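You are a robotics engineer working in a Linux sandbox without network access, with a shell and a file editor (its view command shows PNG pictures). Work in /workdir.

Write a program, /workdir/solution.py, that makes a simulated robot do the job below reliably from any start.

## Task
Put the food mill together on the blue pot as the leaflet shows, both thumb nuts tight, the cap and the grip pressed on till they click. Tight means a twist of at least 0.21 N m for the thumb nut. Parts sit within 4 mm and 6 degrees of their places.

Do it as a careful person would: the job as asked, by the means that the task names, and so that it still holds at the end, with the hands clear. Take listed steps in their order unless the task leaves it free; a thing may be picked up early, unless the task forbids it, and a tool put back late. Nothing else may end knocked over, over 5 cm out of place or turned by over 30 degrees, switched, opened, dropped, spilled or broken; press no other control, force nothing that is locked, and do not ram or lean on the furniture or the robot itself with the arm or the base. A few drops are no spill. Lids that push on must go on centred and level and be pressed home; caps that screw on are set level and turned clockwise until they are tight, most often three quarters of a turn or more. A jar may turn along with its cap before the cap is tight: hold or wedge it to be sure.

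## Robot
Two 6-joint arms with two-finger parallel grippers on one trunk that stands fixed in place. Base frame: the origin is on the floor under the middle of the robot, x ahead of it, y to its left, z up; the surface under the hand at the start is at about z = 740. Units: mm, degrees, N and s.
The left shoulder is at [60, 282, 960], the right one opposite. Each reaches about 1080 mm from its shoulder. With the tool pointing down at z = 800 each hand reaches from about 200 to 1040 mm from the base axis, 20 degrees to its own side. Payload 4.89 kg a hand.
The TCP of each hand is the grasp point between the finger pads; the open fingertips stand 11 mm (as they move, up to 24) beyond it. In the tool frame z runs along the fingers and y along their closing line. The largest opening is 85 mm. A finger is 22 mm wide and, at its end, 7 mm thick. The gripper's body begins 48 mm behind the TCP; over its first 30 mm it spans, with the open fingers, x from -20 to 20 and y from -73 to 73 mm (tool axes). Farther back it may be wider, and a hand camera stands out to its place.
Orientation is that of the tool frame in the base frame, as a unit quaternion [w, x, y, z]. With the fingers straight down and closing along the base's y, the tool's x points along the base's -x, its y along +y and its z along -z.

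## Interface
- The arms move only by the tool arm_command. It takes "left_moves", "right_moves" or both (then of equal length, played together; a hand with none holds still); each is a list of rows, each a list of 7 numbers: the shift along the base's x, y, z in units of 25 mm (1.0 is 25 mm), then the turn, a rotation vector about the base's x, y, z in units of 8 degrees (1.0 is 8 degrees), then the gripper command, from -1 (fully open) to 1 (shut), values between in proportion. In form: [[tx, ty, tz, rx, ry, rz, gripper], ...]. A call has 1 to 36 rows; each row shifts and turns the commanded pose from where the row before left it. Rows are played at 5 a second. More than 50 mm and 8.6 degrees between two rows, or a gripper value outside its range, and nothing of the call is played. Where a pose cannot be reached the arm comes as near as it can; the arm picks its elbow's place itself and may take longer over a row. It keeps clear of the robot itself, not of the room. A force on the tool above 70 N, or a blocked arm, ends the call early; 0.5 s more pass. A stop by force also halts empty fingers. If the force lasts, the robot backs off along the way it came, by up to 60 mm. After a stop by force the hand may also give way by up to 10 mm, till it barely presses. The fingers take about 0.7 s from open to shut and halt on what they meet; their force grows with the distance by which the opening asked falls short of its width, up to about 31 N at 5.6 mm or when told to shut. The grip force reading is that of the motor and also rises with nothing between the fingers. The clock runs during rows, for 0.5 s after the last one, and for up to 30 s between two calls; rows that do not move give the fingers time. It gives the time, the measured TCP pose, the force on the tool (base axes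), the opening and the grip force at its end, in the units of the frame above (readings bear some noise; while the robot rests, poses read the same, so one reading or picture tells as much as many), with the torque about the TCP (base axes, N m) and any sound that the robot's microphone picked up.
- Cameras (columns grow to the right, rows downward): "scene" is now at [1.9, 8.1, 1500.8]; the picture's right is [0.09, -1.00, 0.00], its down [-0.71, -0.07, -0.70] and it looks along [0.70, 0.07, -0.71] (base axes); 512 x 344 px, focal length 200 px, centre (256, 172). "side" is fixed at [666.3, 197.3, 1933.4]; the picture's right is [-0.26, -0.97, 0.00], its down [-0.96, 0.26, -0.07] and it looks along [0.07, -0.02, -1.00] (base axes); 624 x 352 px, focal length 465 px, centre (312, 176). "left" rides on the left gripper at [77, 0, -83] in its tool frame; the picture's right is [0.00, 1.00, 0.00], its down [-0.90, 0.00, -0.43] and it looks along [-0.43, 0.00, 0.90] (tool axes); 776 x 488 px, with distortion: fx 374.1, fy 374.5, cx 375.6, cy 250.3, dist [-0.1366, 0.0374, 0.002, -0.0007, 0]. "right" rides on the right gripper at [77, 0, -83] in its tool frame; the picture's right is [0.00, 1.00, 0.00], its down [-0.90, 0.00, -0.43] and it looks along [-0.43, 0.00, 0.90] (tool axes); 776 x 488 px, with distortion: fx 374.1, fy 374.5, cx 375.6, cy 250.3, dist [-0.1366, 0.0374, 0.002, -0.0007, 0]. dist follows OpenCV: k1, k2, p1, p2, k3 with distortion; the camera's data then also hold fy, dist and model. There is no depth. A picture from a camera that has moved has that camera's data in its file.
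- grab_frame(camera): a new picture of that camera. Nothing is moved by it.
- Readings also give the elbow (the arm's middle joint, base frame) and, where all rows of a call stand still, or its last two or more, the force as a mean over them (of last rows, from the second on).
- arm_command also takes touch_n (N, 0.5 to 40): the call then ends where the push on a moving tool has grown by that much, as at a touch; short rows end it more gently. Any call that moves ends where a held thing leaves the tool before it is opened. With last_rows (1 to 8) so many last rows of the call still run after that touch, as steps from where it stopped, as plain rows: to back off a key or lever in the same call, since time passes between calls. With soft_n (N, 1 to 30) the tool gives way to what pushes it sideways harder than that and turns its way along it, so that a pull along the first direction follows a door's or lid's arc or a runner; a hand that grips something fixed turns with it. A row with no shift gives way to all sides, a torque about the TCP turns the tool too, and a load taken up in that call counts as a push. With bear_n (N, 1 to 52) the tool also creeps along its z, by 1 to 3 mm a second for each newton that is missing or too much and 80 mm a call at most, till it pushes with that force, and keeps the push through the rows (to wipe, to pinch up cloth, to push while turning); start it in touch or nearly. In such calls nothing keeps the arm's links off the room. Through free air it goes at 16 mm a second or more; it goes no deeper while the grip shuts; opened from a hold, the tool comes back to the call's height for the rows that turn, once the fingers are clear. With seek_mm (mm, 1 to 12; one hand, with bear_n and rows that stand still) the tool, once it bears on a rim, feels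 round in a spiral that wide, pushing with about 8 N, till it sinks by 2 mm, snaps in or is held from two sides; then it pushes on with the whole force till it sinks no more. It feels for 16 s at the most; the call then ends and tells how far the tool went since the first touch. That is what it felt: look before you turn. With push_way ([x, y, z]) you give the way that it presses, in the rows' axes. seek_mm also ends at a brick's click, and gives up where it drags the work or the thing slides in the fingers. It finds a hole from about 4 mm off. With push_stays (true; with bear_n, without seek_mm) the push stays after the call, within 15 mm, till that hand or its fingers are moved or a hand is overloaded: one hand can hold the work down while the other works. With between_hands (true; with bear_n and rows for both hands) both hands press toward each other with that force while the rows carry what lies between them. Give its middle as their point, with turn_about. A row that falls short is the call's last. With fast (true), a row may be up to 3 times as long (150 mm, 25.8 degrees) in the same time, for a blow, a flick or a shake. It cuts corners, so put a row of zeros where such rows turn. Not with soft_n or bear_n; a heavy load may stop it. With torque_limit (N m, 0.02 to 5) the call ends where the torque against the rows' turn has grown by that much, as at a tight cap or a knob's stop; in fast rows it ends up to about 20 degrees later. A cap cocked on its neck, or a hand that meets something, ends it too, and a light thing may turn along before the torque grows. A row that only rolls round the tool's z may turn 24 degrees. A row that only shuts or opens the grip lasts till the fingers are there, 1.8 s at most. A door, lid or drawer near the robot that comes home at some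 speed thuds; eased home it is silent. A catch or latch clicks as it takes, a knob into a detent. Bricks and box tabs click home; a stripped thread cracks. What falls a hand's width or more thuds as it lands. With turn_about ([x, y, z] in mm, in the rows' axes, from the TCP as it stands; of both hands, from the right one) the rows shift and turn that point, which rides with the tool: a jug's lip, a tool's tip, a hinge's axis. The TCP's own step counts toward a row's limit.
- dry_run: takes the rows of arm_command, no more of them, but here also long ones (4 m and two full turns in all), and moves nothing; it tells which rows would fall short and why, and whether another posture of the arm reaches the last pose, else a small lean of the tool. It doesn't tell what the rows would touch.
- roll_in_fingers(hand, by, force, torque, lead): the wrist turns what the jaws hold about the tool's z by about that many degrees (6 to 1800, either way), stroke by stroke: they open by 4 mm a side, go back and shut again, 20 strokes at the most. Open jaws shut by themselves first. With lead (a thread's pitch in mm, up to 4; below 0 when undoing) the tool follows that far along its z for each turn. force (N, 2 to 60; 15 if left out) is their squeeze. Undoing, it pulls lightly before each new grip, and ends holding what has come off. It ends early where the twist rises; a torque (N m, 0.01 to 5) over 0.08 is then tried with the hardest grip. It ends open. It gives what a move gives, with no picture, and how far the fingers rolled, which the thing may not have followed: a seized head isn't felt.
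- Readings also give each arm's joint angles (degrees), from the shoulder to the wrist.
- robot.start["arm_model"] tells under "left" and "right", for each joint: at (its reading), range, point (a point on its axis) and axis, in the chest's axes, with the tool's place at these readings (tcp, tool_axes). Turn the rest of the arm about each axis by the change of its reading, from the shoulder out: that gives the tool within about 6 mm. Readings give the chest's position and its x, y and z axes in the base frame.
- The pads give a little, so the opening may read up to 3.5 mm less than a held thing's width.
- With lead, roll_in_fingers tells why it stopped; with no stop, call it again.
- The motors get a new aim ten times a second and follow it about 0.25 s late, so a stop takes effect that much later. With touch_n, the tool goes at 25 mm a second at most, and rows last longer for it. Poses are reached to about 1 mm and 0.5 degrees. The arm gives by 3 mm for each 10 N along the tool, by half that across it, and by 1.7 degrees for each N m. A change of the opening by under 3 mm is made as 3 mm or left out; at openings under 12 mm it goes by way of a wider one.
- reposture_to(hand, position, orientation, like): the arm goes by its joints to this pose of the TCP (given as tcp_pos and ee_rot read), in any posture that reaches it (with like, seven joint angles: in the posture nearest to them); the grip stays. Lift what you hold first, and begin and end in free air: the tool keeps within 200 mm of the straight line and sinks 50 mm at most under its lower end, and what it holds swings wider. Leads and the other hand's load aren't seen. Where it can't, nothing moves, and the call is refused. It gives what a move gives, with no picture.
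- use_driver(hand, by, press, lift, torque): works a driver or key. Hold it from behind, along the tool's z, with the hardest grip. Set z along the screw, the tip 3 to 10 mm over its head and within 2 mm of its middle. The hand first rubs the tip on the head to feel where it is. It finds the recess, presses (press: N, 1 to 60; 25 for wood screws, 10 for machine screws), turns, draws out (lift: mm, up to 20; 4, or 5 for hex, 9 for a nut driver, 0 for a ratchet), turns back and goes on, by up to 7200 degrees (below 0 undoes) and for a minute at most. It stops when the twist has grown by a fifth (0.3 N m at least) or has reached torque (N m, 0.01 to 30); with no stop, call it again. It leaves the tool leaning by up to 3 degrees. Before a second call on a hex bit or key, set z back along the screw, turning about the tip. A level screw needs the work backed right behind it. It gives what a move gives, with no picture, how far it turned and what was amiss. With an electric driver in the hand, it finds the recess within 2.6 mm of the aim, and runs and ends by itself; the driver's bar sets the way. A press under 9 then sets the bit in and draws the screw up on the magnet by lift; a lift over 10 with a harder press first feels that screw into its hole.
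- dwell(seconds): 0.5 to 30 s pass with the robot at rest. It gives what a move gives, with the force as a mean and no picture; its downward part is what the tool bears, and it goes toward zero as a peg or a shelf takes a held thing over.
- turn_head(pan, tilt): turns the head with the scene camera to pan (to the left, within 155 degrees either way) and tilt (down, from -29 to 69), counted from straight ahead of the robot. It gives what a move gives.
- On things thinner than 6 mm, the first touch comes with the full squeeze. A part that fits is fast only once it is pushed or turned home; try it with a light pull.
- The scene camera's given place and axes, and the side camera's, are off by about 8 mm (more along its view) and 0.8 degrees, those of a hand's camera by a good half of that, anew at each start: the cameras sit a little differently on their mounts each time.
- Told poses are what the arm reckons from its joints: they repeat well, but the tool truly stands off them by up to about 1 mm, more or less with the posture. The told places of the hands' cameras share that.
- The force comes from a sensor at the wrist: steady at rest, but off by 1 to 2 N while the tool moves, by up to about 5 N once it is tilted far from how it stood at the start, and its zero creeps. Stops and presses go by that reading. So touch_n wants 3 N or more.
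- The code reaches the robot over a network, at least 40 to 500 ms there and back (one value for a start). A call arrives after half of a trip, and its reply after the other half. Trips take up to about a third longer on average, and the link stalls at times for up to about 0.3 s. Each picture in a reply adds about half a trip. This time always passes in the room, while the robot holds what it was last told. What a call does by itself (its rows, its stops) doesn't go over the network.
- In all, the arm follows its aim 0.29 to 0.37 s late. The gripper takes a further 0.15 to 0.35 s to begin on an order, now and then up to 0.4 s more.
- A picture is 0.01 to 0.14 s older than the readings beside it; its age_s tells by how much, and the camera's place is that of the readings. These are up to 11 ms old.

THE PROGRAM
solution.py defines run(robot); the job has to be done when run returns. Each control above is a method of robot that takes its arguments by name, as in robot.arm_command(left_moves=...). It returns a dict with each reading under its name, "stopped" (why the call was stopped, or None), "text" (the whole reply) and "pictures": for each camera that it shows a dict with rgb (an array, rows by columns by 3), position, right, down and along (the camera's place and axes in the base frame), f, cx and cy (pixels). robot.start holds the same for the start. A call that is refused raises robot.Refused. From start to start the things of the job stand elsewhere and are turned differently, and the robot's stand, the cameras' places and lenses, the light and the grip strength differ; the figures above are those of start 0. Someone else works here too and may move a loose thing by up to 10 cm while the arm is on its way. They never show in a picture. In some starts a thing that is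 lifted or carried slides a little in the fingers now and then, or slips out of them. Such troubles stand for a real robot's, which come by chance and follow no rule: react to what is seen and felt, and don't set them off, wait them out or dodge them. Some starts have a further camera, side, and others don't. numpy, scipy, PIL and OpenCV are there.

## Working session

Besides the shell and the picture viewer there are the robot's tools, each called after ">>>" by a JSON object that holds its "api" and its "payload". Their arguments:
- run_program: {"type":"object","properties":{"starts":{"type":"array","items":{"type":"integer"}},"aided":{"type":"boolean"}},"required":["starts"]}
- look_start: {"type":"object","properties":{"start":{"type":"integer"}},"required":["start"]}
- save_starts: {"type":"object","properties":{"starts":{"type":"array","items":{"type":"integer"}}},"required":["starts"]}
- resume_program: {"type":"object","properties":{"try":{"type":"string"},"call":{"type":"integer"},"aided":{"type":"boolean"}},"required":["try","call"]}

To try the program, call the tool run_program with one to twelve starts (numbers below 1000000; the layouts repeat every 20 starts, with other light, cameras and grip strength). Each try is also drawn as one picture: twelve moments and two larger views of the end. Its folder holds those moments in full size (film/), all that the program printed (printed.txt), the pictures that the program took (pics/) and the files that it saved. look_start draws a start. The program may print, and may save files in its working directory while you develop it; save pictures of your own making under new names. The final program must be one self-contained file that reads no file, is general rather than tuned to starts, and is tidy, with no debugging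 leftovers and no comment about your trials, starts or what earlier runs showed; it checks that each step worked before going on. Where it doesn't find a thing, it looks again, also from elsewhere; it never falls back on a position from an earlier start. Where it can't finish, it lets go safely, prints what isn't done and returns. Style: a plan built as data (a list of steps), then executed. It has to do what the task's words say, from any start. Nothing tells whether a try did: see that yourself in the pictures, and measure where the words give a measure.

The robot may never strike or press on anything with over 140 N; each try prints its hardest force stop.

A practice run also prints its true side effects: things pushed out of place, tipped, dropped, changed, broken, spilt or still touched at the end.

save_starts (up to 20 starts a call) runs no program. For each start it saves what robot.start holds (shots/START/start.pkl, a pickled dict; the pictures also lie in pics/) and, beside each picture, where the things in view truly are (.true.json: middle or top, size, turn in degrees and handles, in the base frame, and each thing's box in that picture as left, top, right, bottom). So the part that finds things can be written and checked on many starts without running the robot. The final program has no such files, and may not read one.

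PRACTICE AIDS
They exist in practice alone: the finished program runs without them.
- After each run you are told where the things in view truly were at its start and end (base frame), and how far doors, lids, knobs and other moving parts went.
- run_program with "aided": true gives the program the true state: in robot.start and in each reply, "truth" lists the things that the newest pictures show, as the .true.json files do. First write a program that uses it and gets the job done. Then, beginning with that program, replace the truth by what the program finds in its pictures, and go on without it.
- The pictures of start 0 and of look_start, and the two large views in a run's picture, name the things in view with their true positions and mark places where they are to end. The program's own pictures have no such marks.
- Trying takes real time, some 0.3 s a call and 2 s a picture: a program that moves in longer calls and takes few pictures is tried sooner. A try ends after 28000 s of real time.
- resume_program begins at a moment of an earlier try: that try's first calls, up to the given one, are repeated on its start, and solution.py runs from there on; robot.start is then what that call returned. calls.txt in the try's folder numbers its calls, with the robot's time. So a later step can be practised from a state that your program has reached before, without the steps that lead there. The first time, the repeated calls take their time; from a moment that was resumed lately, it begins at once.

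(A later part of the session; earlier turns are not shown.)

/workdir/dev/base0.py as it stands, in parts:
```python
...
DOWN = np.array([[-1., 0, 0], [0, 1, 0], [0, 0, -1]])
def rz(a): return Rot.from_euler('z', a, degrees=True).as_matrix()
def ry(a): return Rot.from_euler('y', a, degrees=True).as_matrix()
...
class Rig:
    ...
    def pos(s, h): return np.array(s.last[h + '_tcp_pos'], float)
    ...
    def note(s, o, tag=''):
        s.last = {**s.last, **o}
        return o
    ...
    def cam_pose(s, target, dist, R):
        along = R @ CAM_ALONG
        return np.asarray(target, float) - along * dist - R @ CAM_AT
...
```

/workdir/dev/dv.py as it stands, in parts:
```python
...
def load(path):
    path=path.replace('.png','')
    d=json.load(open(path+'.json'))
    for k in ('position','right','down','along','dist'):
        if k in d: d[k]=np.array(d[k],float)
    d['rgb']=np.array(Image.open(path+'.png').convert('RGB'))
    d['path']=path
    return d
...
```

```bash
cd /workdir; cat runs/004_start0/printed.txt | cut -c1-260
```

```text
move left [720 440 860] -> [719.8 440.4 860.3] F [0.1, -0.3, 0.1] T [0.05, 0.04, -0.02] w 85.2 None t 2.3 []
time_s: 2.3
left_tcp_pos: [719.8, 440.4, 860.3]
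left_ee_rot: [-0.001, 0.0, 1.0, -0.001]
left_wrist_force: [0.1, -0.3, 0.1]
left_wrist_torque: [0.05, 0.04, -0.02]
left_width: 85.2
left_grasp_force: 0.3
left_joint angles: [-13.5, 31.5, 0.0, 92.5, 123.9, 90.0, -13.5]
left_elbow: [278.0, 464.9, 1322.1]
right_tcp_pos: [579.3, -189.3, 1089.2]
right_ee_rot: [0.0, 0.0, 1.0, 0.0]
right_wrist_force: [-0.2, 0.3, -0.8]
right_wrist_torque: [-0.02, -0.01, 0.01]
right_width: 85.2
right_grasp_force: 0.0
right_joint angles: [10.3, 8.5, 0.0, 88.6, 97.2, 90.0, 10.3]
right_elbow: [120.9, -402.0, 1379.9]
left joints allow a turn about the tool's z of: [160.0, -180.0]
chest position: [-0.0, -0.2, 960.0]
chest axes: [[1.0, 0.0, 0.0], [0.0, 1.0, 0.0], [0.0, 0.0, 1.0]]
head pan, tilt: [5.3, 45.5]
['stopped', 'text', 'time_s', 'left_tcp_pos', 'left_ee_rot', 'left_wrist_force', 'left_wrist_torque', 'left_width', 'left_grasp_force', 'left_joint angles', 'left_elbow', 'right_tcp_pos', 'right_ee_rot', 'right_wrist_force', 'right_wrist_torque', 'right_width'
row (0, 0, 0) 1 -1.0 -> [719.8, 440.5, 860.0] [0.0, 0.0, 1.0, 0.0] F [0.1, 0.0, -0.4] T [0.0, 0.02, 0.0] w 85.2 0.1 None 3.3
row (0, 0, 0) 5 -1.0 -> [719.8, 440.5, 860.0] [0.0, 0.0, 1.0, 0.0] F [-0.2, -0.5, 0.1] T [0.07, -0.02, -0.01] w 85.2 0.1 None 5.1
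row (0.2, 0, 0) 1 -1.0 -> [719.8, 440.5, 860.0] [0.0, 0.0, 1.0, 0.0] F [-0.2, -0.3, -0.4] T [0.04, -0.03, -0.02] w 85.2 0.1 None 6.1
row (0.5, 0, 0) 1 -1.0 -> [719.8, 440.5, 860.0] [0.0, 0.0, 1.0, 0.0] F [-0.3, -0.4, -0.1] T [0.06, -0.05, -0.01] w 85.2 0.0 None 7.1
row (0, 0.3, 0) 1 -1.0 -> [719.8, 440.5, 860.0] [0.0, 0.0, 1.0, 0.0] F [0.0, -0.3, -0.5] T [0.04, 0.01, -0.02] w 85.2 0.2 None 8.0
row (-1, 0, 0) 1 -1.0 -> [719.8, 440.5, 860.0] [0.0, 0.0, 1.0, 0.0] F [-0.1, -0.3, -0.5] T [0.04, -0.01, -0.01] w 85.2 0.1 None 9.0
row (0, -1, 0) 1 -1.0 -> [718.9, 439.5, 860.0] [0.0, 0.0, 1.0, 0.0] F [0.2, -0.1, -0.3] T [0.02, 0.02, -0.02] w 85.2 0.1 None 10.0
row (0, 0, 0.5) 1 -1.0 -> [718.9, 439.5, 861.3] [0.0, 0.0, 1.0, 0.0] F [-0.2, -0.3, -0.5] T [0.05, -0.02, -0.01] w 85.2 0.1 None 11.1
row (3, 3, 0) 1 -1.0 -> [722.8, 442.6, 860.5] [0.0, 0.0, 1.0, 0.0] F [-0.2, -0.4, 0.1] T [0.06, -0.01, 0.01] w 85.2 0.0 None 12.0
row (-3, -3, 0) 1 -1.0 -> [719.6, 439.3, 860.4] [0.0, 0.0, 1.0, 0.0] F [0.2, -0.4, -0.1] T [0.05, 0.03, -0.01] w 85.2 0.1 None 13.0
row (0, 0, 0) 6 -1 -> [719.7, 439.2, 860.5] [0.0, 0.0, 1.0, 0.0] F [0.1, -0.3, -0.2] T [0.03, 0.02, -0.01] w 85.2 0.0 None 15.0
row (0, 0, 0) 6 -0.5 -> [719.7, 439.2, 860.5] [0.0, 0.0, 1.0, 0.0] F [0.2, -0.2, -0.1] T [0.03, 0.03, 0.0] w 64.4 0.1 None 17.7
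row (0, 0, 0) 6 0 -> [719.7, 439.2, 860.5] [0.0, 0.0, 1.0, 0.0] F [0.3, -0.3, -0.2] T [0.04, 0.05, 0.0] w 42.4 0.1 None 20.3
row (0, 0, 0) 6 0.3 -> [719.7, 439.2, 860.5] [0.0, 0.0, 1.0, 0.0] F [0.1, -0.1, -0.1] T [0.01, 0.01, 0.0] w 29.2 0.0 None 22.9
row (0, 0, 0) 6 0.55 -> [719.7, 439.2, 860.5] [0.0, 0.0, 1.0, 0.0] F [0.1, -0.4, 0.0] T [0.05, 0.02, 0.0] w 19.2 0.0 None 25.5
row (0, 0, 0) 6 0.8 -> [719.7, 439.2, 860.5] [0.0, 0.0, 1.0, 0.0] F [0.0, -0.4, -0.4] T [0.05, 0.01, -0.01] w 8.8 0.1 None 28.1
row (0, 0, 0) 6 1 -> [719.7, 439.2, 860.5] [0.0, 0.0, 1.0, 0.0] F [0.1, -0.5, 0.0] T [0.07, 0.02, -0.01] w 0.0 25.4 None 30.7
move left [720 440 772] -> [719.9 440.2 772.2] F [0.6, -0.5, -0.5] T [0.05, 0.08, 0.02] w 0.0 None t 32.2 []
row (0, 0, -1) 14 1 -> [719.8, 440.5, 764.0] [0.0, 0.0, 1.0, 0.0] F [0.1, 0.3, 0.8] T [-0.05, 0.01, 0.01] w 0.0 25.1 stopped in row 12 (left hand): the force on the tool changed by as much as was asked; the commanded pose now lies on the row's line, as far alo
row (0, 0, 0) 3 1 -> [719.8, 440.5, 764.0] [0.0, 0.0, 1.0, 0.0] F [0.1, -0.1, 0.2] T [0.01, 0.03, 0.02] w 0.0 25.2 None 36.6
move left [720 440 800] -> [719.5 439.8 799.6] F [0.0, 0.2, -0.6] T [-0.01, 0.01, 0.0] w 0.0 None t 37.6 []
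row (0, 0, 0) 6 -1 -> [719.7, 440.1, 800.1] [0.0, 0.0, 1.0, 0.0] F [0.3, 0.4, 0.0] T [-0.06, 0.03, -0.01] w 85.2 0.1 None 40.6
move left [720 440 758] -> [720.3 440.1 758.2] F [0.1, 0.1, -0.6] T [-0.02, 0.02, 0.01] w 85.2 None t 41.5 []
row (0, 0, -1) 14 -1 -> [719.8, 440.1, 750.9] [0.0, 0.0, 1.0, 0.0] F [-0.4, 0.0, 0.3] T [0.01, -0.04, 0.0] w 85.2 0.2 stopped in row 9 (left hand): the force on the tool changed by as much as was asked; the commanded pose now lies on the row's line, as far alo
row (0, 0, 0) 3 -1 -> [719.8, 440.1, 750.9] [0.0, 0.0, 1.0, 0.0] F [-0.2, 0.1, 0.2] T [0.0, -0.02, 0.0] w 85.2 0.1 None 45.3
move left [720 440 900] -> [720.  439.7 900.1] F [0.0, -0.1, -0.2] T [0.01, 0.01, 0.0] w 85.2 None t 46.9 []
left hand would fall short: row 25, 26, 27, 28, 29, 30, 31 (row 25: joint 3 at its end (1 is at the shoulder); short by 10.0 mm and 0.0 degrees; no clear posture reaches the last pose from here; it does with the tool turned by [0.0, -30.0, 0.0] degrees about t
move left [799.  314.5 900. ] -> [799.9 314.6 899.8] F [-0.6, 0.3, 0.0] T [-0.06, -0.08, -0.01] w 21.6 None t 48.6 []
move left [799.  314.5 825. ] -> [798.8 313.8 825.8] F [0.4, -0.2, 0.7] T [0.01, 0.06, 0.02] w 21.6 None t 49.8 []
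row (0, 0, 0) 6 1 -> [798.9, 313.1, 825.6] [0.0, -0.002, 1.0, -0.01] F [0.4, -2.6, 0.4] T [-0.54, -0.3, 0.17] w 5.2 28.9 None 52.2
row (0, 0, 2) 10 1 -> [799.3, 314.6, 841.4] [-0.001, 0.001, 1.0, 0.01] F [0.2, -0.9, -12.2] T [0.72, 0.07, -0.04] w 5.6 30.4 None 55.0
row (0, 0, 0) 3 1 -> [799.3, 314.6, 841.5] [-0.001, 0.001, 1.0, 0.01] F [-0.1, -1.0, -12.0] T [0.77, 0.03, -0.03] w 6.0 30.7 None 56.4
    blue enamel pot [799.0, 231.0, 790.0] -91.0 6 [735.0, 846.0]
row (-5, 8, 0) 16 1 -> [718.9, 441.9, 845.4] [0.0, -0.001, 1.0, 0.001] F [1.2, -0.5, -11.7] T [0.63, 0.03, 0.1] w 6.4 30.7 None 60.8
row (0, 0, -1) 25 1 -> [719.4, 442.7, 828.0] [-0.001, -0.001, 1.0, -0.016] F [0.3, -1.0, -7.8] T [0.08, 0.07, 0.01] w 5.2 29.3 stopped in row 24 (left hand): the force on the tool changed by as much as was asked; the commanded pose now lies on the row's line, 
row (0, 0, 0) 3 1 -> [719.6, 442.7, 827.6] [-0.001, 0.001, 1.0, -0.011] F [0.7, -0.5, -6.9] T [0.02, -0.03, 0.11] w 5.2 30.0 None 67.7
row (0, 0, 0) 5 0.5 -> [719.8, 442.8, 829.0] [0.0, 0.001, 1.0, -0.019] F [0.4, -0.6, -0.5] T [0.08, 0.07, 0.01] w 20.8 0.0 None 70.7
row (0, 0, 25) 4 0.5 -> [718.6, 442.2, 927.0] [0.003, 0.001, 1.0, -0.002] F [0.0, -0.4, -0.3] T [0.06, -0.01, -0.02] w 20.8 0.1 None 72.2
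    blue enamel pot [719.0, 356.0, 783.0] -91.0 0 [740.0, 825.0]
[-0.01687562  0.24133259 -0.97029573] [ 0.06975647 -0.99756405  0.        ]
move left [857.9 554.5 926. ] -> [857.9 554.4 925.9] F [-0.4, 0.4, 0.3] T [-0.1, -0.03, -0.01] w 26.0 None t 74.0 []
move left [858.6 544.9 854.8] -> [858.6 545.1 854.4] F [0.2, 0.6, 1.2] T [-0.15, 0.05, 0.02] w 26.0 None t 75.2 []
move left [857.9 554.5 816. ] -> [857.8 554.1 816.2] F [-0.5, 0.2, 0.5] T [-0.06, -0.06, -0.02] w 26.0 None t 76.1 []
row (0, 0, 0) 3 0.4 -> [857.8, 554.2, 816.1] [-0.003, -0.034, 0.992, 0.124] F [-0.4, 0.1, 0.6] T [-0.05, -0.04, -0.02] w 26.0 0.1 None 77.5
row (0, 0, 0) 6 1 -> [857.9, 554.5, 816.9] [-0.003, -0.032, 0.99, 0.136] F [0.1, 2.1, 2.4] T [0.72, -0.01, -0.1] w 6.0 29.5 None 80.1
row (0, 0, 3) 10 1 -> [857.6, 554.5, 846.5] [-0.003, -0.034, 0.992, 0.12] F [-0.1, 0.4, -3.6] T [-0.35, 0.03, -0.02] w 4.4 28.7 None 83.1
row (0, 0, 0) 3 1 -> [857.7, 554.5, 846.5] [-0.003, -0.034, 0.992, 0.12] F [0.2, 0.2, -3.5] T [-0.32, 0.07, -0.02] w 4.4 28.3 None 84.5
    food mill bowl [872.0, 607.0, 815.0] 31.0 6 [747.0, 883.0]
row (0, 0, 20) 3 1 -> [857.9, 555.0, 905.8] [-0.003, -0.034, 0.992, 0.12] F [-0.5, 0.2, -3.6] T [-0.32, -0.02, -0.04] w 4.4 28.0 None 86.2
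row (0, 0, 0) 3 1 -> [857.9, 555.0, 905.8] [-0.003, -0.034, 0.992, 0.12] F [0.1, 0.3, -3.5] T [-0.32, 0.06, -0.02] w 4.4 28.3 None 87.6
    food mill bowl [872.0, 607.0, 875.0] 31.0 6 [806.0, 943.0]
row (0, 0, -20) 4 1 -> [858.4, 554.3, 828.0] [-0.003, -0.034, 0.991, 0.129] F [0.2, -0.1, 1.1] T [0.25, 0.15, 0.05] w 4.4 28.5 None 89.8
row (0, 0, -1) 20 1 -> [858.0, 554.2, 823.8] [-0.004, -0.034, 0.989, 0.141] F [-0.2, 1.3, 1.7] T [0.48, 0.07, 0.0] w 4.4 28.4 stopped in row 11 (left hand): the force on the tool changed by as much as was asked; the commanded pose now lies on the row's line, a
row (0, 0, 0) 5 0.4 -> [857.9, 553.8, 823.3] [-0.005, -0.033, 0.989, 0.146] F [-0.1, 0.4, 0.8] T [-0.1, 0.0, -0.01] w 26.0 0.0 None 95.7
row (0, 0, 25) 4 0.4 -> [858.0, 554.7, 921.3] [-0.002, -0.033, 0.992, 0.123] F [-0.4, 0.5, 0.2] T [-0.1, -0.03, -0.02] w 26.0 0.0 None 97.3
```

```bash
cd /workdir
P=runs/004_start0/pics; L=($(ls $P/*_left.png | tail -n +2)); echo ${L[@]}; python3 - <<'E'
import glob,numpy as np
from PIL import Image
fs=sorted(glob.glob('/workdir/runs/004_start0/pics/*_left.png'))[1:]
W=Image.new('RGB',(1552,4*400))
for k,i in enumerate([0,3,6]):
    a=np.array(Image.open(fs[i]).crop((0,288,776,488)).resize((1552,400),Image.BICUBIC))/255.
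    W.paste(Image.fromarray((a**.6*255).astype('uint8')),(0,400*k))
s=Image.open('/workdir/shots/1/pics/000_side.png'); W.paste(s.crop((410,150,560,250)).resize((600,400),Image.BICUBIC),(0,1200))
s=Image.open('/workdir/shots/12/pics/000_side.png'); W.paste(s.crop((50,90,200,190)).resize((600,400),Image.BICUBIC),(600,1200))
W.save('/tmp/m.png')
E
```

```text
runs/004_start0/pics/015_left.png runs/004_start0/pics/018_left.png runs/004_start0/pics/020_left.png runs/004_start0/pics/023_left.png runs/004_start0/pics/025_left.png runs/004_start0/pics/028_left.png runs/004_start0/pics/030_left.png runs/004_start0/pics/066_left.png runs/004_start0/pics/071_left.png runs/004_start0/pics/075_left.png
```

View /tmp/m.png

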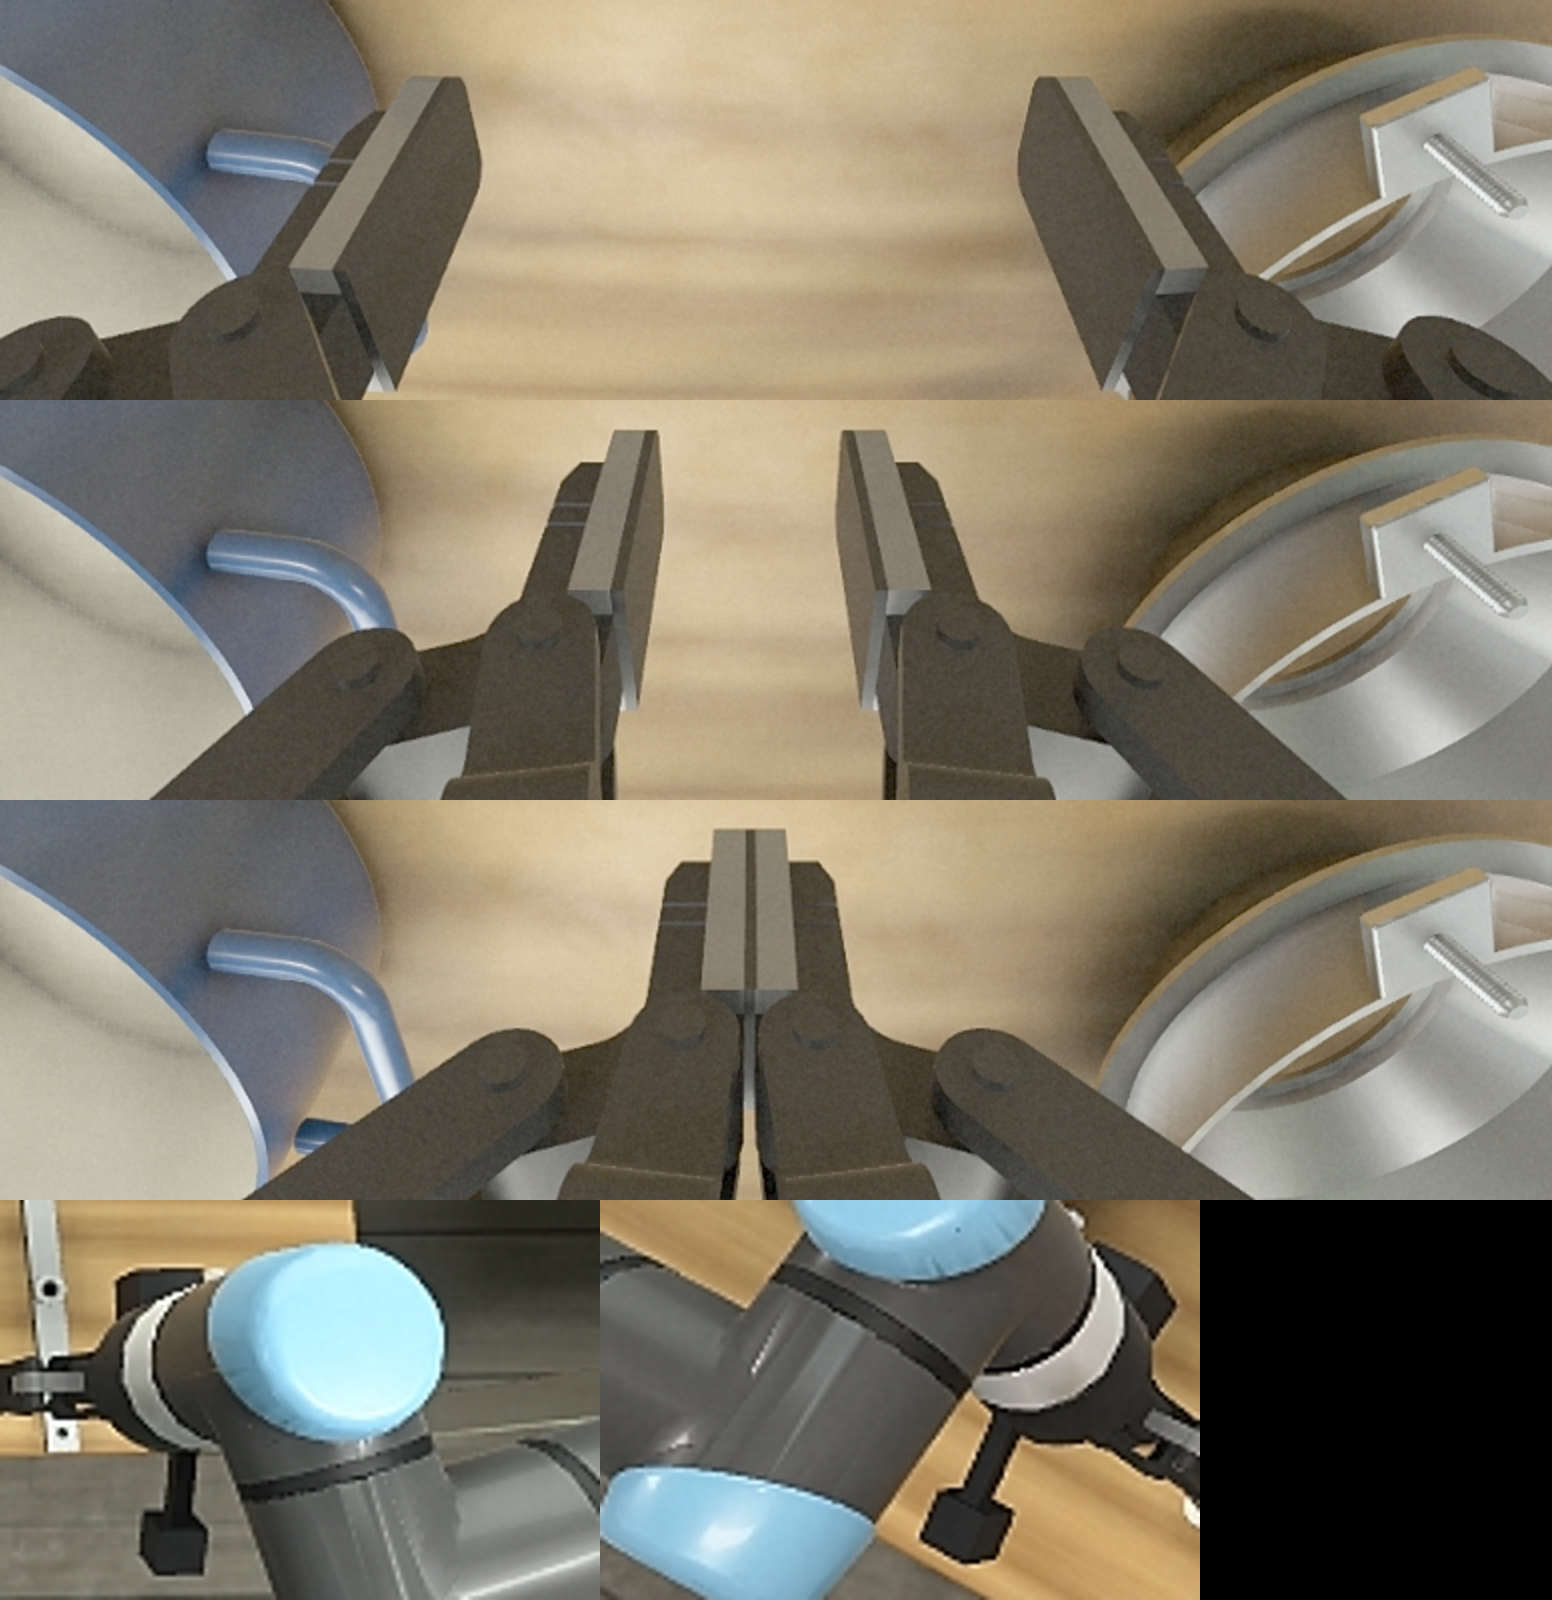

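```bash
cd /workdir; cat dev/base0.py > solution.py; cat >> solution.py <<'E'
def run(robot):
    g = Rig(robot)
    T = {}
    cmd = {h: (g.pos(h), g.R(h)) for h in ('left', 'right')}
    rec = []
    def go(**to):
        rows = {h: g.rows(h, p, R, p0=cmd[h][0], R0=cmd[h][1]) for h, (p, R) in to.items()}
        n = max(len(r) for r in rows.values())
        for h in rows: rows[h] += [[0] * 6 + [-1]] * (n + 1 - len(rows[h])); cmd[h] = (np.array(to[h][0], float), to[h][1])
        g.note(robot.arm_command(**{h + '_moves': [[float(x) for x in r] for r in rows[h]] for h in rows}))
        for h in to:
            o = g.note(robot.grab_frame(camera=h))
            for t in o['truth']: T[t['name']] = t
            rec.append(dict(hand=h, tcp=o.get(h + '_tcp_pos'), q=o.get(h + '_ee_rot'), w=o.get(h + '_width'), truth=o['truth'], keys=list(o), pic=o['pictures'][h]))
    go(left=([600, 330, 1100], DOWN), right=([600, -200, 1100], DOWN))
    go(left=([790, 540, 1100], DOWN), right=([790, -230, 1100], DOWN))
    go(left=([790, 220, 1100], DOWN), right=([600, -330, 1100], DOWN))
    for yaw in (0, 110, 0, -110):
        to = {}
        R = rz(yaw) @ ry(5) @ DOWN
        c = np.array(T['blue enamel pot']['centre']) + [-130, 30, 0]
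        to['left'] = (g.cam_pose(c, 300, R), R)
        c = np.array(T['cross bar']['centre']) + [0, -40, 0]; c[1] = min(c[1], to['left'][0][1] - 400)
        to['right'] = (g.cam_pose(c, 280, R), R)
        go(**to)
    pickle.dump(rec, open('rec.pkl', 'wb'))
E
```

```text
(no output)
```

>>> {"api": "run_program", "payload": {"starts": [0,21], "aided": true}}

```text
start 0: the program ran to its end; ended at 23 s after 21 calls; force stops 0; side effects: none; picture: runs/005_start0/film.png
truly, at the start (base frame, mm): blue enamel pot middle [799.0, 226.0, 783.0], turned -90.0 degrees; food mill bowl middle [873.0, 611.0, 790.0], turned 29.0 degrees; sieve disc middle [830.0, -1.0, 751.0], turned -82.0 degrees; spiral sweeper middle [827.0, -183.0, 798.0], turned -63.0 degrees; coil spring middle [574.0, 88.0, 754.0], turned 18.0 degrees; white collar middle [653.0, 494.0, 746.0], turned -92.0 degrees; cross bar middle [692.0, -80.0, 748.0], turned -82.0 degrees; red crank middle [592.0, -15.0, 758.0], turned 146.0 degrees; thumb nut middle [611.0, 275.0, 748.0], turned 115.0 degrees; thumb nut middle [628.0, 337.0, 748.0], turned -24.0 degrees; wooden grip middle [576.0, -175.0, 755.0], turned 13.0 degrees; red cap middle [558.0, -102.0, 749.0], turned -36.0 degrees
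truly, at the end (base frame, mm): blue enamel pot middle [799.0, 226.0, 783.0], turned -90.0 degrees; food mill bowl middle [873.0, 611.0, 790.0], turned 29.0 degrees; sieve disc middle [830.0, -1.0, 751.0], turned -82.0 degrees; spiral sweeper middle [827.0, -183.0, 798.0], turned -63.0 degrees; coil spring middle [574.0, 88.0, 754.0], turned 18.0 degrees; white collar middle [653.0, 494.0, 746.0], turned -92.0 degrees; cross bar middle [692.0, -80.0, 748.0], turned -82.0 degrees; red crank middle [592.0, -15.0, 758.0], turned 146.0 degrees; thumb nut middle [611.0, 275.0, 748.0], turned 115.0 degrees; thumb nut middle [628.0, 337.0, 748.0], turned -24.0 degrees; wooden grip middle [576.0, -175.0, 755.0], turned 13.0 degrees; red cap middle [558.0, -102.0, 749.0], turned -36.0 degrees; leaflet middle [1061.0, 23.0, 873.0], turned -99.0 degrees

start 21: the program ran to its end; ended at 20 s after 21 calls; force stops 0; side effects: none; picture: runs/005_start21/film.png
truly, at the start (base frame, mm): blue enamel pot middle [808.0, 198.0, 783.0], turned -88.0 degrees; food mill bowl middle [856.0, 571.0, 790.0], turned -172.0 degrees; sieve disc middle [882.0, -73.0, 751.0], turned -142.0 degrees; spiral sweeper middle [865.0, -239.0, 798.0], turned -102.0 degrees; coil spring middle [650.0, 100.0, 754.0], turned -107.0 degrees; white collar middle [596.0, 252.0, 746.0], turned 76.0 degrees; cross bar middle [646.0, -203.0, 748.0], turned -177.0 degrees; red crank middle [602.0, 13.0, 758.0], turned -123.0 degrees; thumb nut middle [690.0, 370.0, 748.0], turned -89.0 degrees; thumb nut middle [664.0, 305.0, 748.0], turned -157.0 degrees; wooden grip middle [547.0, -80.0, 755.0], turned -154.0 degrees; red cap middle [678.0, -4.0, 749.0], turned -143.0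 degrees
truly, at the end (base frame, mm): blue enamel pot middle [808.0, 198.0, 783.0], turned -88.0 degrees; food mill bowl middle [856.0, 571.0, 790.0], turned -172.0 degrees; sieve disc middle [882.0, -73.0, 751.0], turned -142.0 degrees; spiral sweeper middle [865.0, -239.0, 798.0], turned -102.0 degrees; coil spring middle [650.0, 100.0, 754.0], turned -107.0 degrees; white collar middle [596.0, 252.0, 746.0], turned 76.0 degrees; cross bar middle [646.0, -203.0, 748.0], turned -177.0 degrees; red crank middle [602.0, 13.0, 758.0], turned -123.0 degrees; thumb nut middle [690.0, 370.0, 748.0], turned -89.0 degrees; thumb nut middle [664.0, 305.0, 748.0], turned -157.0 degrees; wooden grip middle [547.0, -80.0, 755.0], turned -154.0 degrees; red cap middle [678.0, -4.0, 749.0], turned -143.0 degrees
```

```bash
cd /workdir; ls runs/ runs/005*; python3 -c "
import pickle,glob
r=pickle.load(open(glob.glob('runs/005*/**/rec.pkl',recursive=True)[0],'rb'))
print(len(r),r[0]['keys'],r[0]['tcp'],r[0]['q'],{k:v for k,v in r[7]['pic'].items() if k!='rgb'},r[7]['tcp'],r[7]['q'])"; df -h /workdir
```

```text
runs/:
002_start0
003_start0
004_start0
005_start0
005_start21

runs/005_start0:
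calls.txt
film
film.png
pics
printed.txt
rec.pkl
solution.py

runs/005_start21:
calls.txt
film
film.png
pics
printed.txt
rec.pkl
solution.py
14 ['stopped', 'text', 'taken', 'truth', 'pictures'] None None {'position': array([ 547.3, -243.1, 1011.5]), 'right': array([2.0e-04, 1.0e+00, 3.4e-03]), 'down': array([ 0.9367, -0.0013,  0.35  ]), 'along': array([ 0.3501,  0.0031, -0.9367]), 'f': 374.1, 'cx': 375.6, 'cy': 250.3, 'fy': 374.5, 'dist': array([-0.1366,  0.0374,  0.002 , -0.0007,  0.    ]), 'model': 'radial', 'age_s': 0.021} None None
Filesystem      Size  Used Avail Use% Mounted on
/dev/vda        252G  1.6G   80G   2% /
```

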